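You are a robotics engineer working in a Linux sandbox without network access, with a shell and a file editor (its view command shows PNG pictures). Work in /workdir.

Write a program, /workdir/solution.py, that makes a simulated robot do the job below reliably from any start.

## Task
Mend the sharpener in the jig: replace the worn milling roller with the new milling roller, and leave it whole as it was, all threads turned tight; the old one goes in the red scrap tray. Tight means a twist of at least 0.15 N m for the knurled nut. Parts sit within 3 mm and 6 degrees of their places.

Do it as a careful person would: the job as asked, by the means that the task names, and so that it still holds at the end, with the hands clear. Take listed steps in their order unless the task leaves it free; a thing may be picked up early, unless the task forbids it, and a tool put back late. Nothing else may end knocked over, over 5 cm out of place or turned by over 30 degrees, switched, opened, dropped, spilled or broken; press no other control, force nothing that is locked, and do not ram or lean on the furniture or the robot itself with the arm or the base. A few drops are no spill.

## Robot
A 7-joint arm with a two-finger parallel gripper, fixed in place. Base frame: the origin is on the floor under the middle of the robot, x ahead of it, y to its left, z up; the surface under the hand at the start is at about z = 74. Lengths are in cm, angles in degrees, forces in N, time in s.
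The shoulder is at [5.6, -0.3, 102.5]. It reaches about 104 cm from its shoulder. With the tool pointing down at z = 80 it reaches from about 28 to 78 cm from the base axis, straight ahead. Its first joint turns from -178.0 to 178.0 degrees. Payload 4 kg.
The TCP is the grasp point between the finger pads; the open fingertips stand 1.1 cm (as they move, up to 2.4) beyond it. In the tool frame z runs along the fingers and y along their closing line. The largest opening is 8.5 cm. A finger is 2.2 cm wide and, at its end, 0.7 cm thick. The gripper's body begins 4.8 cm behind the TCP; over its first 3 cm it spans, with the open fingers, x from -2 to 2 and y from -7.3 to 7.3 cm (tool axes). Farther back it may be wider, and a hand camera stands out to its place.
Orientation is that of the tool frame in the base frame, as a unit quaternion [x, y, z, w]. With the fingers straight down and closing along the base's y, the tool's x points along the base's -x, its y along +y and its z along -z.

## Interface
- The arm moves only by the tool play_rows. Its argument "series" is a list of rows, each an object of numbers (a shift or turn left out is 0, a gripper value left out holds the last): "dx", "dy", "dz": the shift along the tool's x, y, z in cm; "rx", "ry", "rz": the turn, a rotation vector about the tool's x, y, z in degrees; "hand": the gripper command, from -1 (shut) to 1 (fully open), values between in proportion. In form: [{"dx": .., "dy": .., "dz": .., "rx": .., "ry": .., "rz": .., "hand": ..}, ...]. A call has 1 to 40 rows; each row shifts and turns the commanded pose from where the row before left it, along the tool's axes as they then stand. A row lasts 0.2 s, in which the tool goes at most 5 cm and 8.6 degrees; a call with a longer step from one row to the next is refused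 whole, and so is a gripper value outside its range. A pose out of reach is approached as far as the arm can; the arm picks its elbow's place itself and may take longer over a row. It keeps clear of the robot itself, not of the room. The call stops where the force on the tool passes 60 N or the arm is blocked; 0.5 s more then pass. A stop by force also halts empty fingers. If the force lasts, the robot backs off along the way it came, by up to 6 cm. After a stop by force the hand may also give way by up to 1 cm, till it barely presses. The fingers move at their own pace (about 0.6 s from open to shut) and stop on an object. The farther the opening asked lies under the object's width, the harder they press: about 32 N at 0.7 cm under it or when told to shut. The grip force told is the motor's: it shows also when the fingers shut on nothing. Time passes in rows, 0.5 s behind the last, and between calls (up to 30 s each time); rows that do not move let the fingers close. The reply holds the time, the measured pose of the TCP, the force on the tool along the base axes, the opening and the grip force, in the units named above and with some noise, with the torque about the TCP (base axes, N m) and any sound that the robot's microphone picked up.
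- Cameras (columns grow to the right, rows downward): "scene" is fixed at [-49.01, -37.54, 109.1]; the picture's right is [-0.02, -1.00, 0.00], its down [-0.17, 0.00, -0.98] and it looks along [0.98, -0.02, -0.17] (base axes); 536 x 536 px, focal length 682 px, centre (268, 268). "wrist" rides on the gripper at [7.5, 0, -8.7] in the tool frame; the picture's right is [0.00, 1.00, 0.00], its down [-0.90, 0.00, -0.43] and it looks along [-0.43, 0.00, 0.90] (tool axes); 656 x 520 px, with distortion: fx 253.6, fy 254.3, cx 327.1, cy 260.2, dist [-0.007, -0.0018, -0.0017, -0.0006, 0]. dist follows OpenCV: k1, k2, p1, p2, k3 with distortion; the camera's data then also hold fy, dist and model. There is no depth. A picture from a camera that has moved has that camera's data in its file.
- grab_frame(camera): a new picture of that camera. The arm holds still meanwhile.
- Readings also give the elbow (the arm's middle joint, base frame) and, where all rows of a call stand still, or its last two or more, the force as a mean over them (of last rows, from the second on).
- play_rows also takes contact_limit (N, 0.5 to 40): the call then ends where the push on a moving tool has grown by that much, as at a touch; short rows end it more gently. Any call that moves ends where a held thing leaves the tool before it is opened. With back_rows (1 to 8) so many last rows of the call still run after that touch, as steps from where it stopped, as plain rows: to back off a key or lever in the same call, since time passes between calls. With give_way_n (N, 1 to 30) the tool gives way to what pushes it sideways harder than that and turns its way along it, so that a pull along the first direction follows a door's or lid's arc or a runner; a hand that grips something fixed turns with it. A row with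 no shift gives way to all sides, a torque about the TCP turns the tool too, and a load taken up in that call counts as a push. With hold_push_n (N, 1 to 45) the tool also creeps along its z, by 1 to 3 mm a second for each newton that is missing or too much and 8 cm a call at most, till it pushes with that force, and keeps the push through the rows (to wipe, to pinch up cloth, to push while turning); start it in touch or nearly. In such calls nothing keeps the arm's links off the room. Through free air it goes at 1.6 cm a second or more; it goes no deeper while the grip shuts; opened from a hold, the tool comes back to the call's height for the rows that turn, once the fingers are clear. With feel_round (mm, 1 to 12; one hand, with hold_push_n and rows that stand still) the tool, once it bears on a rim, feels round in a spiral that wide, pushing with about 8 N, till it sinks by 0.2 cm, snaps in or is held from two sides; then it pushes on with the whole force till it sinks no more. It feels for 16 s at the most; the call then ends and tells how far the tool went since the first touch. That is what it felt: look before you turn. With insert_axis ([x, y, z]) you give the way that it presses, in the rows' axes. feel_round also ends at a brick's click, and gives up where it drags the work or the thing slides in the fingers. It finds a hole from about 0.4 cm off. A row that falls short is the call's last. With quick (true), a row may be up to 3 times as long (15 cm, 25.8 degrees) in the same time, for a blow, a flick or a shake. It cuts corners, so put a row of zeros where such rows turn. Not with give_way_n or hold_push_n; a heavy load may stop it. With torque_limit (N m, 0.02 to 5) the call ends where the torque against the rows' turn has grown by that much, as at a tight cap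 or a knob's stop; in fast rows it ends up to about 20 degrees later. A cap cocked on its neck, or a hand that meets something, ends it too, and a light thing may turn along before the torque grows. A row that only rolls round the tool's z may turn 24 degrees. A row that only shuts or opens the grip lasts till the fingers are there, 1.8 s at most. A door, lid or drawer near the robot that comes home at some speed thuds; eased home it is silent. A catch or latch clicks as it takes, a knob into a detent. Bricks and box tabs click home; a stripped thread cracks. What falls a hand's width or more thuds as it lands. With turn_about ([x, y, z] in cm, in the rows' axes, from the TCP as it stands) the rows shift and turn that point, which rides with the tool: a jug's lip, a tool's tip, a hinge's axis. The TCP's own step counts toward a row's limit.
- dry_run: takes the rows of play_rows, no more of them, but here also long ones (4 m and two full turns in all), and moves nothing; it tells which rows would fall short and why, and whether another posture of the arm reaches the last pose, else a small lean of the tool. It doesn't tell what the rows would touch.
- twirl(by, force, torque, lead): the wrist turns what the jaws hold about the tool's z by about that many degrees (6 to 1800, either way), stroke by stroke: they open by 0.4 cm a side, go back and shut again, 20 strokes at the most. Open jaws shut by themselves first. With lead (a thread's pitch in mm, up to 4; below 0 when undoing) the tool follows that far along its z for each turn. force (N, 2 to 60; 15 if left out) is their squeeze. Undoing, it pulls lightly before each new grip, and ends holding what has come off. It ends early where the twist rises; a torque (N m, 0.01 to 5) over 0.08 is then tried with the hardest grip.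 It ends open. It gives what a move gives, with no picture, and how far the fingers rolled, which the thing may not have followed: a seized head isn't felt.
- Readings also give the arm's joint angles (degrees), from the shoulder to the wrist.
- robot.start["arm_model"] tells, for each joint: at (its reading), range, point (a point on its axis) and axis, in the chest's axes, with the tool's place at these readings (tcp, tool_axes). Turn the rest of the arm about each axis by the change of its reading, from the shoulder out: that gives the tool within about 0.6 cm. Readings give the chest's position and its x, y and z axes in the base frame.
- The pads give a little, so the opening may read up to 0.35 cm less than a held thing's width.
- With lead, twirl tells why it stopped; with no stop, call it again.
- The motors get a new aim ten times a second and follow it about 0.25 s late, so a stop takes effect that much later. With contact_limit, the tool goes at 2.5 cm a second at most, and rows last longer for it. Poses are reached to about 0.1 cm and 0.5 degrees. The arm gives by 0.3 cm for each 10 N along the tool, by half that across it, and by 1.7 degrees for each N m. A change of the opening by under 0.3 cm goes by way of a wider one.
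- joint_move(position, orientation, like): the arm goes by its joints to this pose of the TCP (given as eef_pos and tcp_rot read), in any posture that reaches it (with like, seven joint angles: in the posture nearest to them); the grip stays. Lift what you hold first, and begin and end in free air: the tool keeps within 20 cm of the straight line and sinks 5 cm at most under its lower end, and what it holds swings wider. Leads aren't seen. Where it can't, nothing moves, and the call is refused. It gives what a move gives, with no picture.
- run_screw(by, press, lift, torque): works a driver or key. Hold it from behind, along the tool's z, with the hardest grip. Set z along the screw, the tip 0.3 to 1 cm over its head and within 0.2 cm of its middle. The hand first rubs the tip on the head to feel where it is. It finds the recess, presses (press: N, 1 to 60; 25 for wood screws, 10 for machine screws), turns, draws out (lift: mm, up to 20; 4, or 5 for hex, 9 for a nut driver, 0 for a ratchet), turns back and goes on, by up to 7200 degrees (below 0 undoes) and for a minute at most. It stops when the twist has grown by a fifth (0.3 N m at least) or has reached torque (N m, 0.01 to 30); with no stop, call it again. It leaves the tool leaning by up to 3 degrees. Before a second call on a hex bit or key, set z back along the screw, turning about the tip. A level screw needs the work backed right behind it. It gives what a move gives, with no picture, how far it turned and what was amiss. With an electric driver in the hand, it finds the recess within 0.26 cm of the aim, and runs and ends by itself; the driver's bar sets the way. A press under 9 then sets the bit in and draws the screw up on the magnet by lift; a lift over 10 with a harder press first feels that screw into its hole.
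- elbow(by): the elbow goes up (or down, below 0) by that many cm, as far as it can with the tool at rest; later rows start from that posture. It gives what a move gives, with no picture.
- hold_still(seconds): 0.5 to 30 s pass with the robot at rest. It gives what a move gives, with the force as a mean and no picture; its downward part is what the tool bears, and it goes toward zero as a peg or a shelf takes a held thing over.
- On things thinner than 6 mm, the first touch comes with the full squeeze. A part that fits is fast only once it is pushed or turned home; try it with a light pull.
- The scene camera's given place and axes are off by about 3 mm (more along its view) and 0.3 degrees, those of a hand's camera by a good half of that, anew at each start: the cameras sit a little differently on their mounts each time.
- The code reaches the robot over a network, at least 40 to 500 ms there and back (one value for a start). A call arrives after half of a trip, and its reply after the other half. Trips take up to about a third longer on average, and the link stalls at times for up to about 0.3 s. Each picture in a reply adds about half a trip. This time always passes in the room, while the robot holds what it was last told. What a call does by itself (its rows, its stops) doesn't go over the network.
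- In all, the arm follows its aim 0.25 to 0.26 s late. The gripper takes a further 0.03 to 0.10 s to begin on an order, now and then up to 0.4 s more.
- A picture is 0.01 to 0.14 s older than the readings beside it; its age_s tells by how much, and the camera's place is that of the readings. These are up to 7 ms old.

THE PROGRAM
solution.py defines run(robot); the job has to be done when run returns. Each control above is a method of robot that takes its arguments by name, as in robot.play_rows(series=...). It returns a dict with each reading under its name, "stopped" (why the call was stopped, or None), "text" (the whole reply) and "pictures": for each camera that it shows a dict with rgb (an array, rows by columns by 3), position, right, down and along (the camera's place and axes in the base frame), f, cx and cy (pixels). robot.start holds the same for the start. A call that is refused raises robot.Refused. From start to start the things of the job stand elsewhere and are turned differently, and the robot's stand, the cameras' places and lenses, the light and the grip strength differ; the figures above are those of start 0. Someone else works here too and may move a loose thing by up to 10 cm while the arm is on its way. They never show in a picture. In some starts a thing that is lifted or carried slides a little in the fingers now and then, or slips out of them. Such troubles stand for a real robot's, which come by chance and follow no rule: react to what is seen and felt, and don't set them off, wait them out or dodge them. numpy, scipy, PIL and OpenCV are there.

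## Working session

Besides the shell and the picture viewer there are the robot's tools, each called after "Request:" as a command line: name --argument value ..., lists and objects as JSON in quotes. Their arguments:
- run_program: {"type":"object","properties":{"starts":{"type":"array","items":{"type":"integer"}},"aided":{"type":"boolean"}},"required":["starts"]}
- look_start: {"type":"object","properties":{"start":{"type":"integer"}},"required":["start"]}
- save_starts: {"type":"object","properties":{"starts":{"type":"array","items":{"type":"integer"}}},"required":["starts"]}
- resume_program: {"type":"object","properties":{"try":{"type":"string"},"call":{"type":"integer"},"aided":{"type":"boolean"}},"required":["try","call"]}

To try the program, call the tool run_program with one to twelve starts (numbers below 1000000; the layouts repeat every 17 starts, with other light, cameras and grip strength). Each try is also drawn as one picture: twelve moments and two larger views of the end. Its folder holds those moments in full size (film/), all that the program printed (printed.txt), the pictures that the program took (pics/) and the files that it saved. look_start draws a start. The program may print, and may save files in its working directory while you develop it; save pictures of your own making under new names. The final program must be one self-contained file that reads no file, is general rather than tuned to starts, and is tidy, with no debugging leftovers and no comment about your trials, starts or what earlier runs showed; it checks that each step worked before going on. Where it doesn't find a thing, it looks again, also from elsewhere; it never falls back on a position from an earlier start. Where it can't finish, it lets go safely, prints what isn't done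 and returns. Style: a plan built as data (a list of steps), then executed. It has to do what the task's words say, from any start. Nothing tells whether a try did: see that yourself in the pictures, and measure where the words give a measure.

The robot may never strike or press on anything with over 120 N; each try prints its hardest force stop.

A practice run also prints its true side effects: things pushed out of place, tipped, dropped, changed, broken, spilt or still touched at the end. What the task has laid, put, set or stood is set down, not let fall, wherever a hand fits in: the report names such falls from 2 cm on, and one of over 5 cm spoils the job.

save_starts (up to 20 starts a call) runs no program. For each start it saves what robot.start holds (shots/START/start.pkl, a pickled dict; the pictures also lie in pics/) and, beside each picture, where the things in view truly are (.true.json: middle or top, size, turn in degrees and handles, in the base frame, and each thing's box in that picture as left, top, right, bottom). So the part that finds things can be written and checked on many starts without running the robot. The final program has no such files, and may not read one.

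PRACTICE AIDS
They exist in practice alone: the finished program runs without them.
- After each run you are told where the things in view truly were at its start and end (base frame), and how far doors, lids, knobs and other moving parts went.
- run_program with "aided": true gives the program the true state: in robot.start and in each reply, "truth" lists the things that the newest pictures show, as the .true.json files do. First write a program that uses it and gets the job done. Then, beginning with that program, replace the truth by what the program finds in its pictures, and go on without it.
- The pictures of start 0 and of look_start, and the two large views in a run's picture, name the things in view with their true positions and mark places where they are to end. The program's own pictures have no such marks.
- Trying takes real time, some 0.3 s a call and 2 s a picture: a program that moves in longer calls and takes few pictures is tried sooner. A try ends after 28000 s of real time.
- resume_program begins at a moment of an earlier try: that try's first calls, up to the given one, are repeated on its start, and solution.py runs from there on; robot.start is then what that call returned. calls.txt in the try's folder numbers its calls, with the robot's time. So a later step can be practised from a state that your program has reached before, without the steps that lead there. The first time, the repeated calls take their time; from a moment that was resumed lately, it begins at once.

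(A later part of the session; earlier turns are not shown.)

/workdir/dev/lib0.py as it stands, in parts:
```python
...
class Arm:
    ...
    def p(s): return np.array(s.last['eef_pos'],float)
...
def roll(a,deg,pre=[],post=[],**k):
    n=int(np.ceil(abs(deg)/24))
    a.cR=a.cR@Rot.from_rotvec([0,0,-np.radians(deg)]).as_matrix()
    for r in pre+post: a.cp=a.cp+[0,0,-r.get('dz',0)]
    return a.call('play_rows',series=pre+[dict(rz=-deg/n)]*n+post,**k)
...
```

View /tmp/a.png

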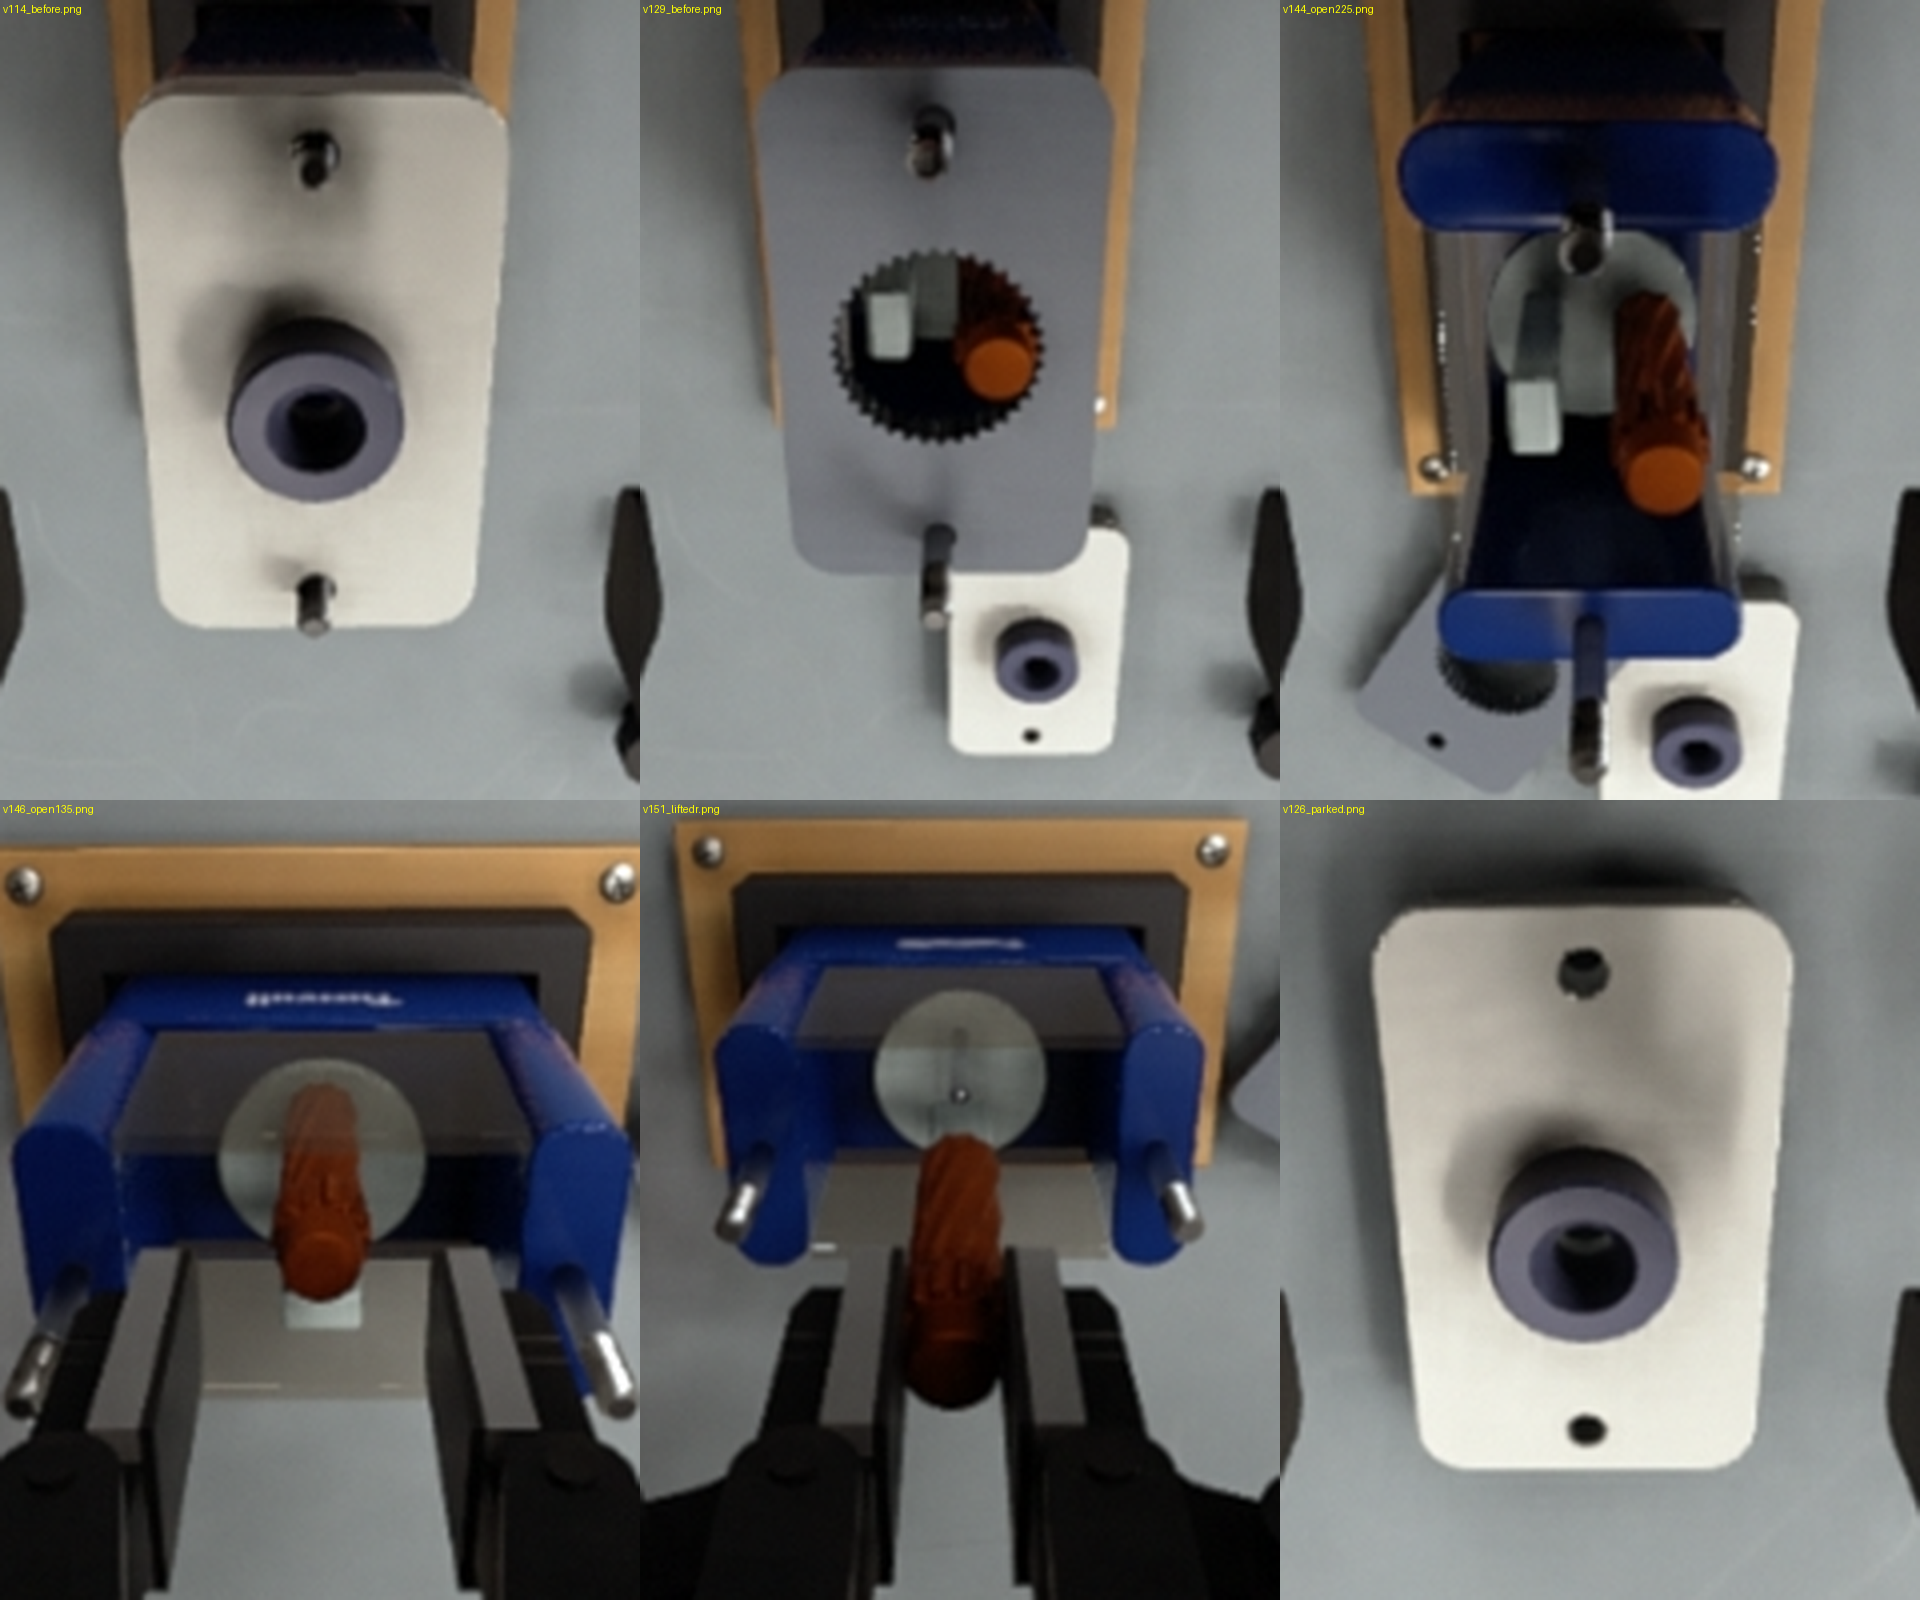

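View /tmp/b.png

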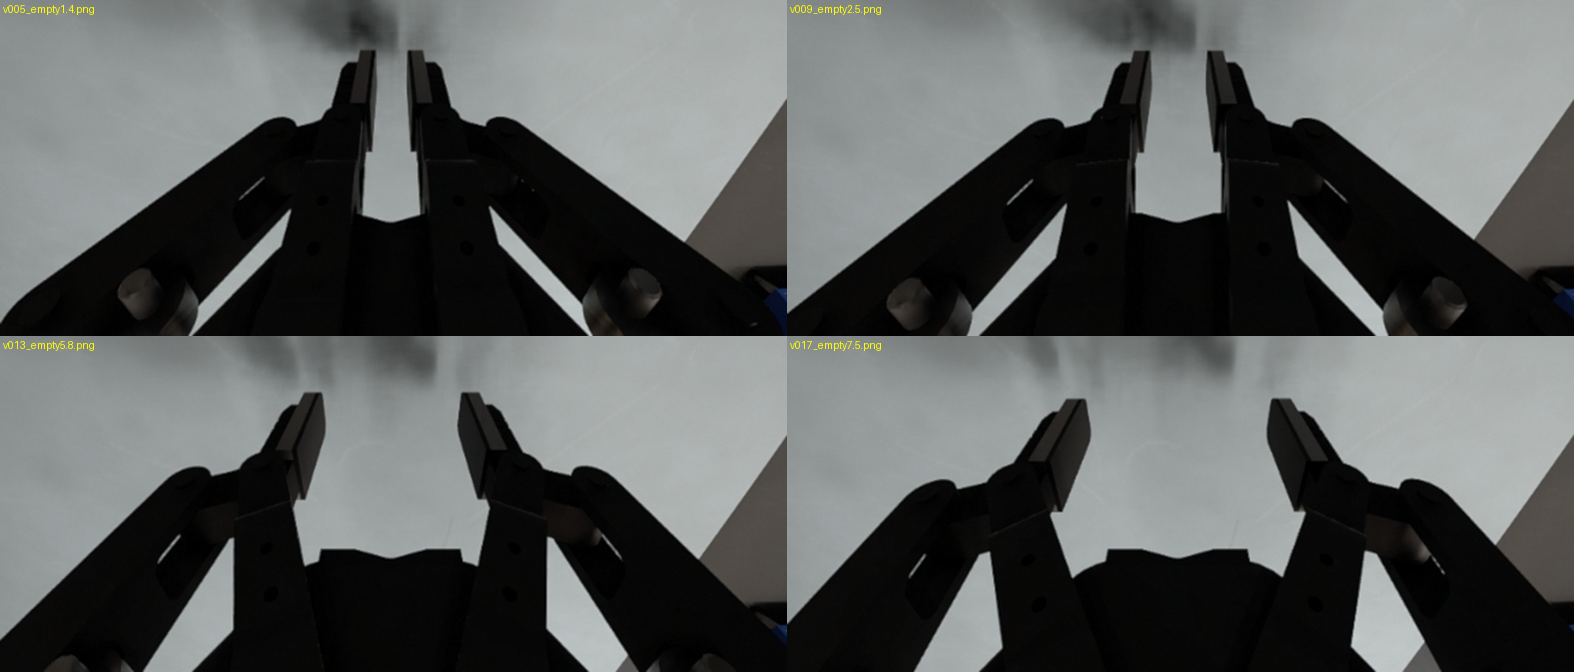

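```bash
mkdir -p /workdir/src && cd /workdir && cat > src/00_head.py <<'EOF'
"""Replace the worn milling roller of the sharpener that stands in the jig.

Every thing is described by a few prisms. Their edges are fitted to the wrist camera's pictures,
on the table as well as between the fingers. The job is the list PLAN; each of its steps looks
where its part is, brings it to its goal and checks the result. A step that goes wrong starts
over from whatever is then seen.

Lengths are in cm and angles in degrees; a pose is a 4 x 4 matrix in the base frame.
"""
from collections import namedtuple
from itertools import product

import cv2
import numpy as np
from scipy import ndimage
from scipy.spatial.transform import Rotation

UP = np.array([0.0, 0.0, 1.0])


class Trouble(Exception):
    """A step went wrong in a way that a fresh attempt may cure."""

EOF
cat > src/10_geometry.py <<'EOF'

# ---------------------------------------------------------------------------------------------
# Poses and shapes
# ---------------------------------------------------------------------------------------------

def shift(x=0.0, y=0.0, z=0.0):
    pose = np.eye(4)
    pose[:3, 3] = x, y, z
    return pose


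def turn(x=0.0, y=0.0, z=0.0):
    """The pose that turns by a rotation vector."""
    pose = np.eye(4)
    pose[:3, :3] = cv2.Rodrigues(np.radians([x, y, z]).astype(float))[0]
    return pose


def nudge(step):
    return shift(*step[:3]) @ turn(*step[3:6])


def inverse(pose):
    return np.linalg.inv(pose)


def apply(pose, points):
    return np.asarray(points, float) @ pose[:3, :3].T + pose[:3, 3]


def placed(pose, position):
    """The same orientation at another position."""
    pose = pose.copy()
    pose[:3, 3] = position
    return pose


def raised(pose, height):
    return shift(z=height) @ pose


def rotation_of(pose):
    return Rotation.from_matrix(pose[:3, :3]).as_rotvec(degrees=True)


def heading(vector):
    return np.degrees(np.arctan2(vector[1], vector[0]))


def yaw_of(pose):
    return heading(pose[:3, 0])


def tilt_of(pose):
    return np.degrees(np.arccos(np.clip(pose[2, 2], -1, 1)))


def wrap(angle, period=360.0):
    return (angle + period / 2) % period - period / 2


def apart(one, other):
    """Level distance between two poses."""
    return np.linalg.norm(one[:2, 3] - other[:2, 3])


def unit(vectors):
    return vectors / np.maximum(np.linalg.norm(vectors, axis=-1, keepdims=True), 1e-9)


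# An upright prism over a rectangle with half sides a, b and corner radius r, centred at x, y.
# A "solid" shows edges and fills room, a "bulk" only fills room, a "hole" only shows its rims.
Prism = namedtuple("Prism", "a b r z0 z1 x y role", defaults=(0.0, 0.0, "solid"))


def cylinder(r, z0, z1, x=0.0, y=0.0, role="solid"):
    return Prism(r, r, r, z0, z1, x, y, role)


def outline(prism, step):
    """Points round a prism's base, and the outward normals there."""
    points, normals = [], []
    arc = int(np.clip(round(prism.r * 1.6 / step), 4, 12)) if prism.r > 0.1 else 0
    a, b = prism.a - prism.r, prism.b - prism.r
    corners = np.array([[a, b], [-a, b], [-a, -b], [a, -b], [a, b]])
    for k in range(4):
        side = round(np.linalg.norm(corners[k + 1] - corners[k]) / step)
        angles = np.r_[(np.arange(arc) + 0.5) / max(arc, 1), np.ones(side)]
        share = np.r_[np.zeros(arc), (np.arange(side) + 0.5) / max(side, 1)]
        normal = np.c_[np.cos((k + angles) * np.pi / 2), np.sin((k + angles) * np.pi / 2)]
        points.append(corners[k] + np.outer(share, corners[k + 1] - corners[k]) + prism.r * normal)
        normals.append(normal)
    return np.vstack(points) + [prism.x, prism.y], np.vstack(normals)


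class Shape:
    """A rigid thing made of prisms, in its own frame."""

    def __init__(self, *prisms, step=0.3):
        self.prisms, self.step = prisms, step
        self.outlines = [outline(prism, step) for prism in prisms]
        self.filled = np.array([p[:7] for p in prisms if p.role != "hole"])
        self.skin = np.vstack([
            np.c_[points, np.full(len(points), z)]
            for prism, (points, _) in zip(prisms, self.outlines) if prism.role != "hole"
            for z in np.linspace(prism.z0, prism.z1, 2 + int((prism.z1 - prism.z0) / 2 / step))])
        self.middle = (self.skin.min(0) + self.skin.max(0)) / 2
        self.radius = np.linalg.norm(self.skin - self.middle, axis=1).max()

    def distance(self, points):
        """Signed distance of points from the shape."""
        a, b, r, z0, z1, x, y = self.filled.T
        u = np.abs(points[..., 0, None] - x) - (a - r)
        v = np.abs(points[..., 1, None] - y) - (b - r)
        side = np.hypot(np.maximum(u, 0), np.maximum(v, 0)) + np.minimum(np.maximum(u, v), 0) - r
        end = np.maximum(z0 - points[..., 2, None], points[..., 2, None] - z1)
        outside = np.hypot(np.maximum(side, 0), np.maximum(end, 0))
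        return (outside + np.minimum(np.maximum(side, end), 0)).min(-1)

    def hides(self, points, eye):
        """Which points the shape hides from the eye."""
        rays = unit(eye - points)
        nearest = np.einsum("ij,ij->i", self.middle - points, rays)
        miss = np.linalg.norm(points + nearest[:, None] * rays - self.middle, axis=1)
        travel = np.maximum(nearest - self.radius, 0.08)
        end = np.minimum(nearest + self.radius, np.linalg.norm(eye - points, axis=1))
        hidden = np.zeros(len(points), bool)
        going = np.flatnonzero((miss < self.radius) & (travel < end))
        while len(going):
            gap = self.distance(points[going] + travel[going, None] * rays[going])
            hidden[going] = gap < -0.012
            travel[going] += np.maximum(gap, 0.12)
            going = going[~hidden[going] & (travel[going] < end[going])]
        return hidden

    def edges(self, eye):
        """The edges that show from the eye: points, tangents, and a point inside of each."""
        found = []
        for prism, (points, normals) in zip(self.prisms, self.outlines):
            if prism.role == "bulk":
                continue
            facing = np.einsum("ij,ij->i", normals, eye[:2] - points) > 0
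            tangents = np.c_[-normals[:, 1], normals[:, 0], np.zeros(len(points))]
            for z, in_view in ((prism.z1, eye[2] > prism.z1), (prism.z0, eye[2] < prism.z0)):
                shown = in_view | (facing & (prism.role == "solid"))
                rim = np.c_[points, np.full(len(points), z)][shown]
                inner = z if in_view else (prism.z0 + prism.z1) / 2
                found.append((rim, tangents[shown], np.tile([prism.x, prism.y, inner], (len(rim), 1))))
            if prism.role == "solid":
                count = max(2, round((prism.z1 - prism.z0) / self.step))
                heights = prism.z0 + (np.arange(count) + 0.5) / count * (prism.z1 - prism.z0)
                for k in np.flatnonzero(facing != np.roll(facing, 1)):
                    graze = (points[k] + points[k - 1]) / 2
                    found.append((np.c_[np.tile(graze, (count, 1)), heights], np.tile(UP, (count, 1)),
                                  np.c_[np.tile([prism.x, prism.y], (count, 1)), heights]))
        points, tangents, insides = (np.vstack(part) for part in zip(*found))
        shown = ~self.hides(points, eye)
        return points[shown], tangents[shown], insides[shown]


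def gap_between(shape, pose, others):
    """The least distance of a shape from other (shape, pose) pairs; below 0 where they overlap."""
    skin, gap = apply(pose, shape.skin), 5.0
    for other, at in others:
        local = apply(inverse(at), skin)
        local = local[np.linalg.norm(local - other.middle, axis=1) < other.radius + gap]
        if len(local):
            theirs = apply(inverse(pose) @ at, other.skin)
            gap = min(gap, other.distance(local).min(), shape.distance(theirs).min())
    return gap

EOF
cat > dev/dims.py <<'EOF'
import pickle,sys,glob
exec(open('/workdir/src/00_head.py').read()+open('/workdir/src/10_geometry.py').read())
from scipy.optimize import least_squares
np.set_printoptions(suppress=True,precision=3,linewidth=200)
def campose(p):
    T=np.eye(4); M=np.array([p['right'],p['down'],p['along']]).T; u,_,v=np.linalg.svd(M); T[:3,:3]=u@v; T[:3,3]=p['position']; return T
def proj(p,T,X,fs=1):
    q=apply(inverse(T),X); x,y=q[:,0]/q[:,2],q[:,1]/q[:,2]; r2=x*x+y*y
    k1,k2,p1,p2,k3=p.get('dist',np.zeros(5)); g=1+k1*r2+k2*r2**2
    return np.c_[fs*p['f']*(x*g+2*p1*x*y+p2*(r2+2*x*x))+p['cx'],fs*p.get('fy',p['f'])*(y*g+p1*(r2+2*y*y)+2*p2*x*y)+p['cy']]
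def draw(p,T,items,out,crop=(178,150,478,420),s=4):
    im=cv2.resize(p['rgb'][crop[1]:crop[3],crop[0]:crop[2],::-1],None,fx=s,fy=s,interpolation=cv2.INTER_CUBIC)
    im=(255*(im/255.)**0.7).astype(np.uint8)
    for sh,P in items:
        pts,_,_=sh.edges(apply(inverse(P),T[:3,3])); W=apply(P,pts)
        for o,Q in items:
            if o is not sh or Q is not P: W=W[~o.hides(apply(inverse(Q),W),apply(inverse(Q),T[:3,3]))]
        for u in (proj(p,T,W)-crop[:2]+0.5)*s-0.5: cv2.circle(im,(int(u[0]*16),int(u[1]*16)),20,(0,255,0),-1,cv2.LINE_AA,4)
    if out: cv2.imwrite(out,im)
    return im
def measure(p,T,sh,P,others,rng):
    eye=T[:3,3]
    pts,tan,ins=sh.edges(apply(inverse(P),eye)); W=apply(P,pts); keep=np.ones(len(W),bool)
    for o,Q in others: keep&=~o.hides(apply(inverse(Q),W),apply(inverse(Q),eye))
    pts,tan,ins,W=pts[keep],tan[keep],ins[keep],W[keep]
    uv=proj(p,T,W); t=unit(proj(p,T,apply(P,pts+0.05*tan))-uv); n=np.c_[t[:,1],-t[:,0]]
    n*=np.sign(np.sum(n*(uv-proj(p,T,apply(P,ins))),1))[:,None]
    off=np.arange(-rng-1,rng+1.01,0.25); g=(uv[:,None]+off[None,:,None]*n[:,None]).astype(np.float32)
    im=cv2.GaussianBlur(p['rgb'].astype(np.float32),(0,0),0.6)
    pr=cv2.remap(im,g[...,0],g[...,1],cv2.INTER_CUBIC)
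    d=np.linalg.norm(pr[:,4:]-pr[:,:-4],axis=2); off=off[2:-2]
    k=np.clip(d.argmax(1),1,len(off)-2); i=np.arange(len(k)); a,b,c=d[i,k-1],d[i,k],d[i,k+1]
    ok=(b>=a)&(b>=c)&(b>6)
    o=off[k]+0.25*np.clip((a-c)/(2*(a-2*b+c)-1e-6),-1,1)
    return pts[ok],n[ok],(uv+o[:,None]*n)[ok],tan[ok],ins[ok]
EOF
cat > dev/d1.py <<'EOF'
exec(open('/workdir/dev/dims.py').read())
S=pickle.load(open('/workdir/runs/006_start3/shots.pkl','rb'))
t=[x for x in S[0]['truth'] if x['name']=='sharpener top'][0]; print(t)
P=shift(t['centre'][0],t['centre'][1],74)@turn(z=-135)
sh=Shape(Prism(7.2,5.1,0,0,0.9),Prism(5.7,3.6,0,0.9,2.5),Prism(4.8,2.7,.8,0.9,10.9,role='bulk'),Prism(4.9,2.9,0.8,10.9,13.1),cylinder(1.25,13.1,14.3),cylinder(.7,13.1,14.3,role='hole'),
 *[c for x in(-4,4) for c in (cylinder(1.25,14.3,15.5,x),cylinder(.6,13.1,14.3,x),cylinder(.27,14.3,15.5,x,role='hole'))])
ims=[draw(s['pic'],campose(s['pic']),[(sh,P)],None,(208,150,448,410),4) for s in S[1:3]]
cv2.imwrite('/tmp/a.png',np.hstack(ims))
EOF
python3 dev/d1.py
```

```text
{'name': 'sharpener top', 'centre': [32.5, -45.2, 87.0], 'size': [9.8, 5.8, 2.6], 'yaw': -135.0, 'tilt': 0, 'foot_top_z': [85.7, 88.3]}
```

View /tmp/a.png

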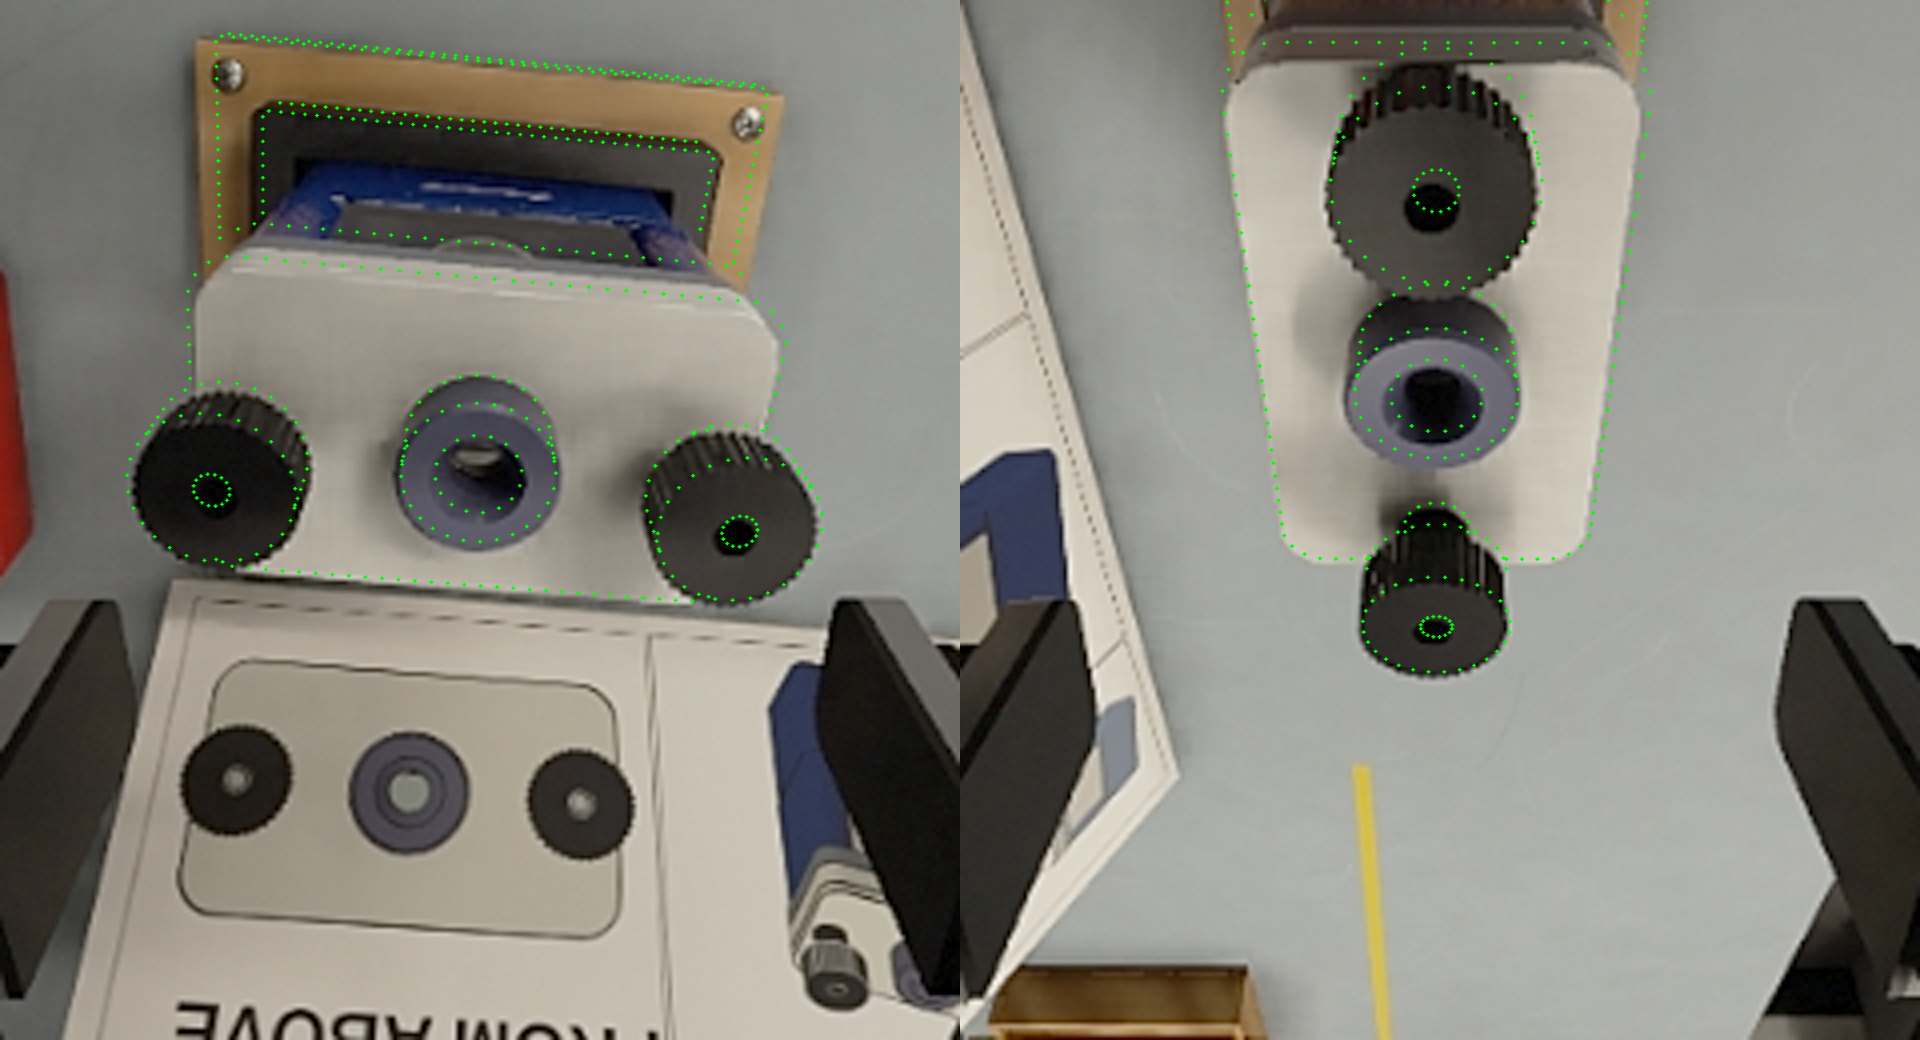

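```bash
cd /workdir && cat >> dev/dims.py <<'EOF'
def bundle(views,groups,dims,free,poses,sig,cal=np.zeros(6),calsig=(.2,.2,.2,.25,.25,.25),fsig=1e-6,ranges=(4,2.5,1.5,1.5)):
    """groups(dims)->list of (poseIndex, prism, viewfilter)"""
    x=np.r_[cal,0,np.zeros(6*len(poses)),[dims[k] for k in free]]; x0=x.copy()
    sg=np.r_[calsig,fsig,np.ravel(sig),[0.3]*len(free)]
    def unpack(x):
        d=dict(dims); d.update(zip(free,x[7+6*len(poses):]))
        return nudge(x[:6]),1+x[6],[P@nudge(x[7+6*i:13+6*i]) for i,P in enumerate(poses)],groups(d),d
    for rng in ranges:
        C,fs,Ps,G,d=unpack(x); shapes=[Shape(g[1],step=0.2) if g[1].role!='hole' else Shape(g[1],cylinder(.01,-50,-49.9,role='bulk'),step=0.15) for g in G]
        obs=[]
        for vi,p in enumerate(views):
            T=campose(p)@C
            act=[k for k,g in enumerate(G) if len(g)<3 or vi in g[2]]
            for k in act:
                if G[k][1].role=='bulk': continue
                pts,n,m,_,_=measure(p,T,shapes[k],Ps[G[k][0]],[(shapes[j],Ps[G[j][0]]) for j in act if j!=k and G[j][1].role!='hole']+p.get('occ',[]),rng)
                pr=G[k][1]
                if len(pts): obs.append((p,campose(p),k,(pts-[pr.x,pr.y,pr.z0])/[pr.a,pr.b,pr.z1-pr.z0],n,m))
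        def res(y):
            x=x0+y*sg; C,fs,Ps,G,d=unpack(x); out=[]
            for p,T,k,rel,n,m in obs:
                pr=G[k][1]; pts=rel*[pr.a,pr.b,pr.z1-pr.z0]+[pr.x,pr.y,pr.z0]
                out.append(np.sum((proj(p,T@C,apply(Ps[G[k][0]],pts),fs)-m)*n,1))
            r=np.concatenate(out)/0.4
            return np.r_[np.sign(r)*np.sqrt(np.log1p(r*r)),y]
        y=(x-x0)/sg
        for it in range(3):
            r=res(y); J=np.array([(res(y+1e-3*e)-r)/1e-3 for e in np.eye(len(y))]).T
            y=y-np.linalg.lstsq(J,r,rcond=None)[0]
        x=x0+y*sg
    C,fs,Ps,G,d=unpack(x)
    r=res(y)[:-len(y)]; r=np.sqrt(np.expm1(r*r))*0.4
    return x[:6],fs,Ps,d,np.median(r)
EOF
cat > dev/d2.py <<'EOF'
exec(open('/workdir/dev/dims.py').read())
D=dict(ja=7.7,jb=4.9,jz=.9,fa=6.0,fb=3.8,fz=2.5,ta=4.85,tb=2.85,tz=13.1,br=1.27,bz=14.3,hr=.7,nr=1.27,nz0=14.3,nz=15.5,kr=.6,nh=.27,sx=4.0)
def G(d):
    g=[(0,Prism(d['ja'],d['jb'],0,0,d['jz'])),(0,Prism(d['fa'],d['fb'],0,d['jz'],d['fz'])),(1,Prism(4.8,2.7,.8,0.9,10.9,role='bulk')),(1,Prism(4.9,2.9,.8,10.9,12.9,role='bulk')),
     (1,Prism(d['ta'],d['tb'],0.8,12.95,d['tz'])),(1,cylinder(d['br'],d['tz'],d['bz'])),(1,cylinder(d['hr'],13.1,d['bz'],role='hole'))]
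    for x in (-d['sx'],d['sx']): g+=[(1,cylinder(d['nr'],d['nz0'],d['nz'],x)),(1,cylinder(d['kr'],d['tz'],d['nz0'],x)),(1,cylinder(d['nh'],14.3,d['nz'],x,role='hole'))]
    return g
free=[k for k in D if k not in('nz',)]
print(free)
for s in (3,0,7,9,11,6):
    S=pickle.load(open(f'/workdir/runs/006_start{s}/shots.pkl','rb'))
    t=[x for x in S[0]['truth'] if x['name']=='sharpener top'][0]
    P=shift(t['centre'][0],t['centre'][1],74)@turn(z=-135)
    V=[x['pic'] for x in S[:5]]
    cal,fs,Ps,d,r=bundle(V,G,D,free,[P,P],[[.3,.3,1e-4,1e-4,1e-4,1]]*2,ranges=(4,3,2,1.5,1.5))
    print(s,cal,round(fs,4),[(p[:3,3],round(yaw_of(p),2)) for p in Ps],round(r,2)); print('   ',' '.join(f'{k}={d[k]:.2f}' for k in free))
EOF
time python3 dev/d2.py
```

```text
['ja', 'jb', 'jz', 'fa', 'fb', 'fz', 'ta', 'tb', 'tz', 'br', 'bz', 'hr', 'nr', 'nz0', 'kr', 'nh', 'sx']Traceback (most recent call last):
  File "/workdir/dev/d2.py", line 15, in <module>
    cal,fs,Ps,d,r=bundle(V,G,D,free,[P,P],[[.3,.3,1e-4,1e-4,1e-4,1]]*2,ranges=(4,3,2,1.5,1.5))
                  ~~~~~~^^^^^^^^^^^^^^^^^^^^^^^^^^^^^^^^^^^^^^^^^^^^^^^^^^^^^^^^^^^^^^^^^^^^^^
  File "<string>", line 44, in bundle
  File "<string>", line 130, in __init__
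    return umr_minimum(a, axis, None, out, keepdims, initial, where)
ValueError: zero-size array to reduction operation minimum which has no identity

real	0m0.492s
user	0m0.626s
sys	0m0.060s
```

```bash
cd /workdir; ls; ls dev src runs | head -80; cat src/00_head.py src/10_geometry.py
```

```text
dev
pics
runs
shots
solution.py
src
start0
dev:
d1.py
d2.py
dims.py
lib0.py
mont.py
pp.sh

runs:
002_start0
003_start0
004_start0
005_start0
006_start0
006_start1
006_start10
006_start11
006_start2
006_start3
006_start4
006_start5
006_start6
006_start7
006_start8
006_start9

src:
00_head.py
10_geometry.py
"""Replace the worn milling roller of the sharpener that stands in the jig.

Every thing is described by a few prisms. Their edges are fitted to the wrist camera's pictures,
on the table as well as between the fingers. The job is the list PLAN; each of its steps looks
where its part is, brings it to its goal and checks the result. A step that goes wrong starts
over from whatever is then seen.

Lengths are in cm and angles in degrees; a pose is a 4 x 4 matrix in the base frame.
"""
from collections import namedtuple
from itertools import product

import cv2
import numpy as np
from scipy import ndimage
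from scipy.spatial.transform import Rotation

UP = np.array([0.0, 0.0, 1.0])


class Trouble(Exception):
    """A step went wrong in a way that a fresh attempt may cure."""


# ---------------------------------------------------------------------------------------------
# Poses and shapes
# ---------------------------------------------------------------------------------------------

def shift(x=0.0, y=0.0, z=0.0):
    pose = np.eye(4)
    pose[:3, 3] = x, y, z
    return pose


def turn(x=0.0, y=0.0, z=0.0):
    """The pose that turns by a rotation vector."""
    pose = np.eye(4)
    pose[:3, :3] = cv2.Rodrigues(np.radians([x, y, z]).astype(float))[0]
    return pose


def nudge(step):
    return shift(*step[:3]) @ turn(*step[3:6])


def inverse(pose):
    return np.linalg.inv(pose)


def apply(pose, points):
    return np.asarray(points, float) @ pose[:3, :3].T + pose[:3, 3]


def placed(pose, position):
    """The same orientation at another position."""
    pose = pose.copy()
    pose[:3, 3] = position
    return pose


def raised(pose, height):
    return shift(z=height) @ pose


def rotation_of(pose):
    return Rotation.from_matrix(pose[:3, :3]).as_rotvec(degrees=True)


def heading(vector):
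    return np.degrees(np.arctan2(vector[1], vector[0]))


def yaw_of(pose):
    return heading(pose[:3, 0])


def tilt_of(pose):
    return np.degrees(np.arccos(np.clip(pose[2, 2], -1, 1)))


def wrap(angle, period=360.0):
    return (angle + period / 2) % period - period / 2


def apart(one, other):
    """Level distance between two poses."""
    return np.linalg.norm(one[:2, 3] - other[:2, 3])


def unit(vectors):
    return vectors / np.maximum(np.linalg.norm(vectors, axis=-1, keepdims=True), 1e-9)


# An upright prism over a rectangle with half sides a, b and corner radius r, centred at x, y.
# A "solid" shows edges and fills room, a "bulk" only fills room, a "hole" only shows its rims.
Prism = namedtuple("Prism", "a b r z0 z1 x y role", defaults=(0.0, 0.0, "solid"))


def cylinder(r, z0, z1, x=0.0, y=0.0, role="solid"):
    return Prism(r, r, r, z0, z1, x, y, role)


def outline(prism, step):
    """Points round a prism's base, and the outward normals there."""
    points, normals = [], []
    arc = int(np.clip(round(prism.r * 1.6 / step), 4, 12)) if prism.r > 0.1 else 0
    a, b = prism.a - prism.r, prism.b - prism.r
    corners = np.array([[a, b], [-a, b], [-a, -b], [a, -b], [a, b]])
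    for k in range(4):
        side = round(np.linalg.norm(corners[k + 1] - corners[k]) / step)
        angles = np.r_[(np.arange(arc) + 0.5) / max(arc, 1), np.ones(side)]
        share = np.r_[np.zeros(arc), (np.arange(side) + 0.5) / max(side, 1)]
        normal = np.c_[np.cos((k + angles) * np.pi / 2), np.sin((k + angles) * np.pi / 2)]
        points.append(corners[k] + np.outer(share, corners[k + 1] - corners[k]) + prism.r * normal)
        normals.append(normal)
    return np.vstack(points) + [prism.x, prism.y], np.vstack(normals)


class Shape:
    """A rigid thing made of prisms, in its own frame."""

    def __init__(self, *prisms, step=0.3):
        self.prisms, self.step = prisms, step
        self.outlines = [outline(prism, step) for prism in prisms]
        self.filled = np.array([p[:7] for p in prisms if p.role != "hole"])
        self.skin = np.vstack([
            np.c_[points, np.full(len(points), z)]
            for prism, (points, _) in zip(prisms, self.outlines) if prism.role != "hole"
            for z in np.linspace(prism.z0, prism.z1, 2 + int((prism.z1 - prism.z0) / 2 / step))])
        self.middle = (self.skin.min(0) + self.skin.max(0)) / 2
        self.radius = np.linalg.norm(self.skin - self.middle, axis=1).max()

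    def distance(self, points):
        """Signed distance of points from the shape."""
        a, b, r, z0, z1, x, y = self.filled.T
        u = np.abs(points[..., 0, None] - x) - (a - r)
        v = np.abs(points[..., 1, None] - y) - (b - r)
        side = np.hypot(np.maximum(u, 0), np.maximum(v, 0)) + np.minimum(np.maximum(u, v), 0) - r
        end = np.maximum(z0 - points[..., 2, None], points[..., 2, None] - z1)
        outside = np.hypot(np.maximum(side, 0), np.maximum(end, 0))
        return (outside + np.minimum(np.maximum(side, end), 0)).min(-1)

    def hides(self, points, eye):
        """Which points the shape hides from the eye."""
        rays = unit(eye - points)
        nearest = np.einsum("ij,ij->i", self.middle - points, rays)
        miss = np.linalg.norm(points + nearest[:, None] * rays - self.middle, axis=1)
        travel = np.maximum(nearest - self.radius, 0.08)
        end = np.minimum(nearest + self.radius, np.linalg.norm(eye - points, axis=1))
        hidden = np.zeros(len(points), bool)
        going = np.flatnonzero((miss < self.radius) & (travel < end))
        while len(going):
            gap = self.distance(points[going] + travel[going, None] * rays[going])
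            hidden[going] = gap < -0.012
            travel[going] += np.maximum(gap, 0.12)
            going = going[~hidden[going] & (travel[going] < end[going])]
        return hidden

    def edges(self, eye):
        """The edges that show from the eye: points, tangents, and a point inside of each."""
        found = []
        for prism, (points, normals) in zip(self.prisms, self.outlines):
            if prism.role == "bulk":
                continue
            facing = np.einsum("ij,ij->i", normals, eye[:2] - points) > 0
            tangents = np.c_[-normals[:, 1], normals[:, 0], np.zeros(len(points))]
            for z, in_view in ((prism.z1, eye[2] > prism.z1), (prism.z0, eye[2] < prism.z0)):
                shown = in_view | (facing & (prism.role == "solid"))
                rim = np.c_[points, np.full(len(points), z)][shown]
                inner = z if in_view else (prism.z0 + prism.z1) / 2
                found.append((rim, tangents[shown], np.tile([prism.x, prism.y, inner], (len(rim), 1))))
            if prism.role == "solid":
                count = max(2, round((prism.z1 - prism.z0) / self.step))
                heights = prism.z0 + (np.arange(count) + 0.5) / count * (prism.z1 - prism.z0)
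                for k in np.flatnonzero(facing != np.roll(facing, 1)):
                    graze = (points[k] + points[k - 1]) / 2
                    found.append((np.c_[np.tile(graze, (count, 1)), heights], np.tile(UP, (count, 1)),
                                  np.c_[np.tile([prism.x, prism.y], (count, 1)), heights]))
        points, tangents, insides = (np.vstack(part) for part in zip(*found))
        shown = ~self.hides(points, eye)
        return points[shown], tangents[shown], insides[shown]


def gap_between(shape, pose, others):
    """The least distance of a shape from other (shape, pose) pairs; below 0 where they overlap."""
    skin, gap = apply(pose, shape.skin), 5.0
    for other, at in others:
        local = apply(inverse(at), skin)
        local = local[np.linalg.norm(local - other.middle, axis=1) < other.radius + gap]
        if len(local):
            theirs = apply(inverse(pose) @ at, other.skin)
            gap = min(gap, other.distance(local).min(), shape.distance(theirs).min())
    return gap
```

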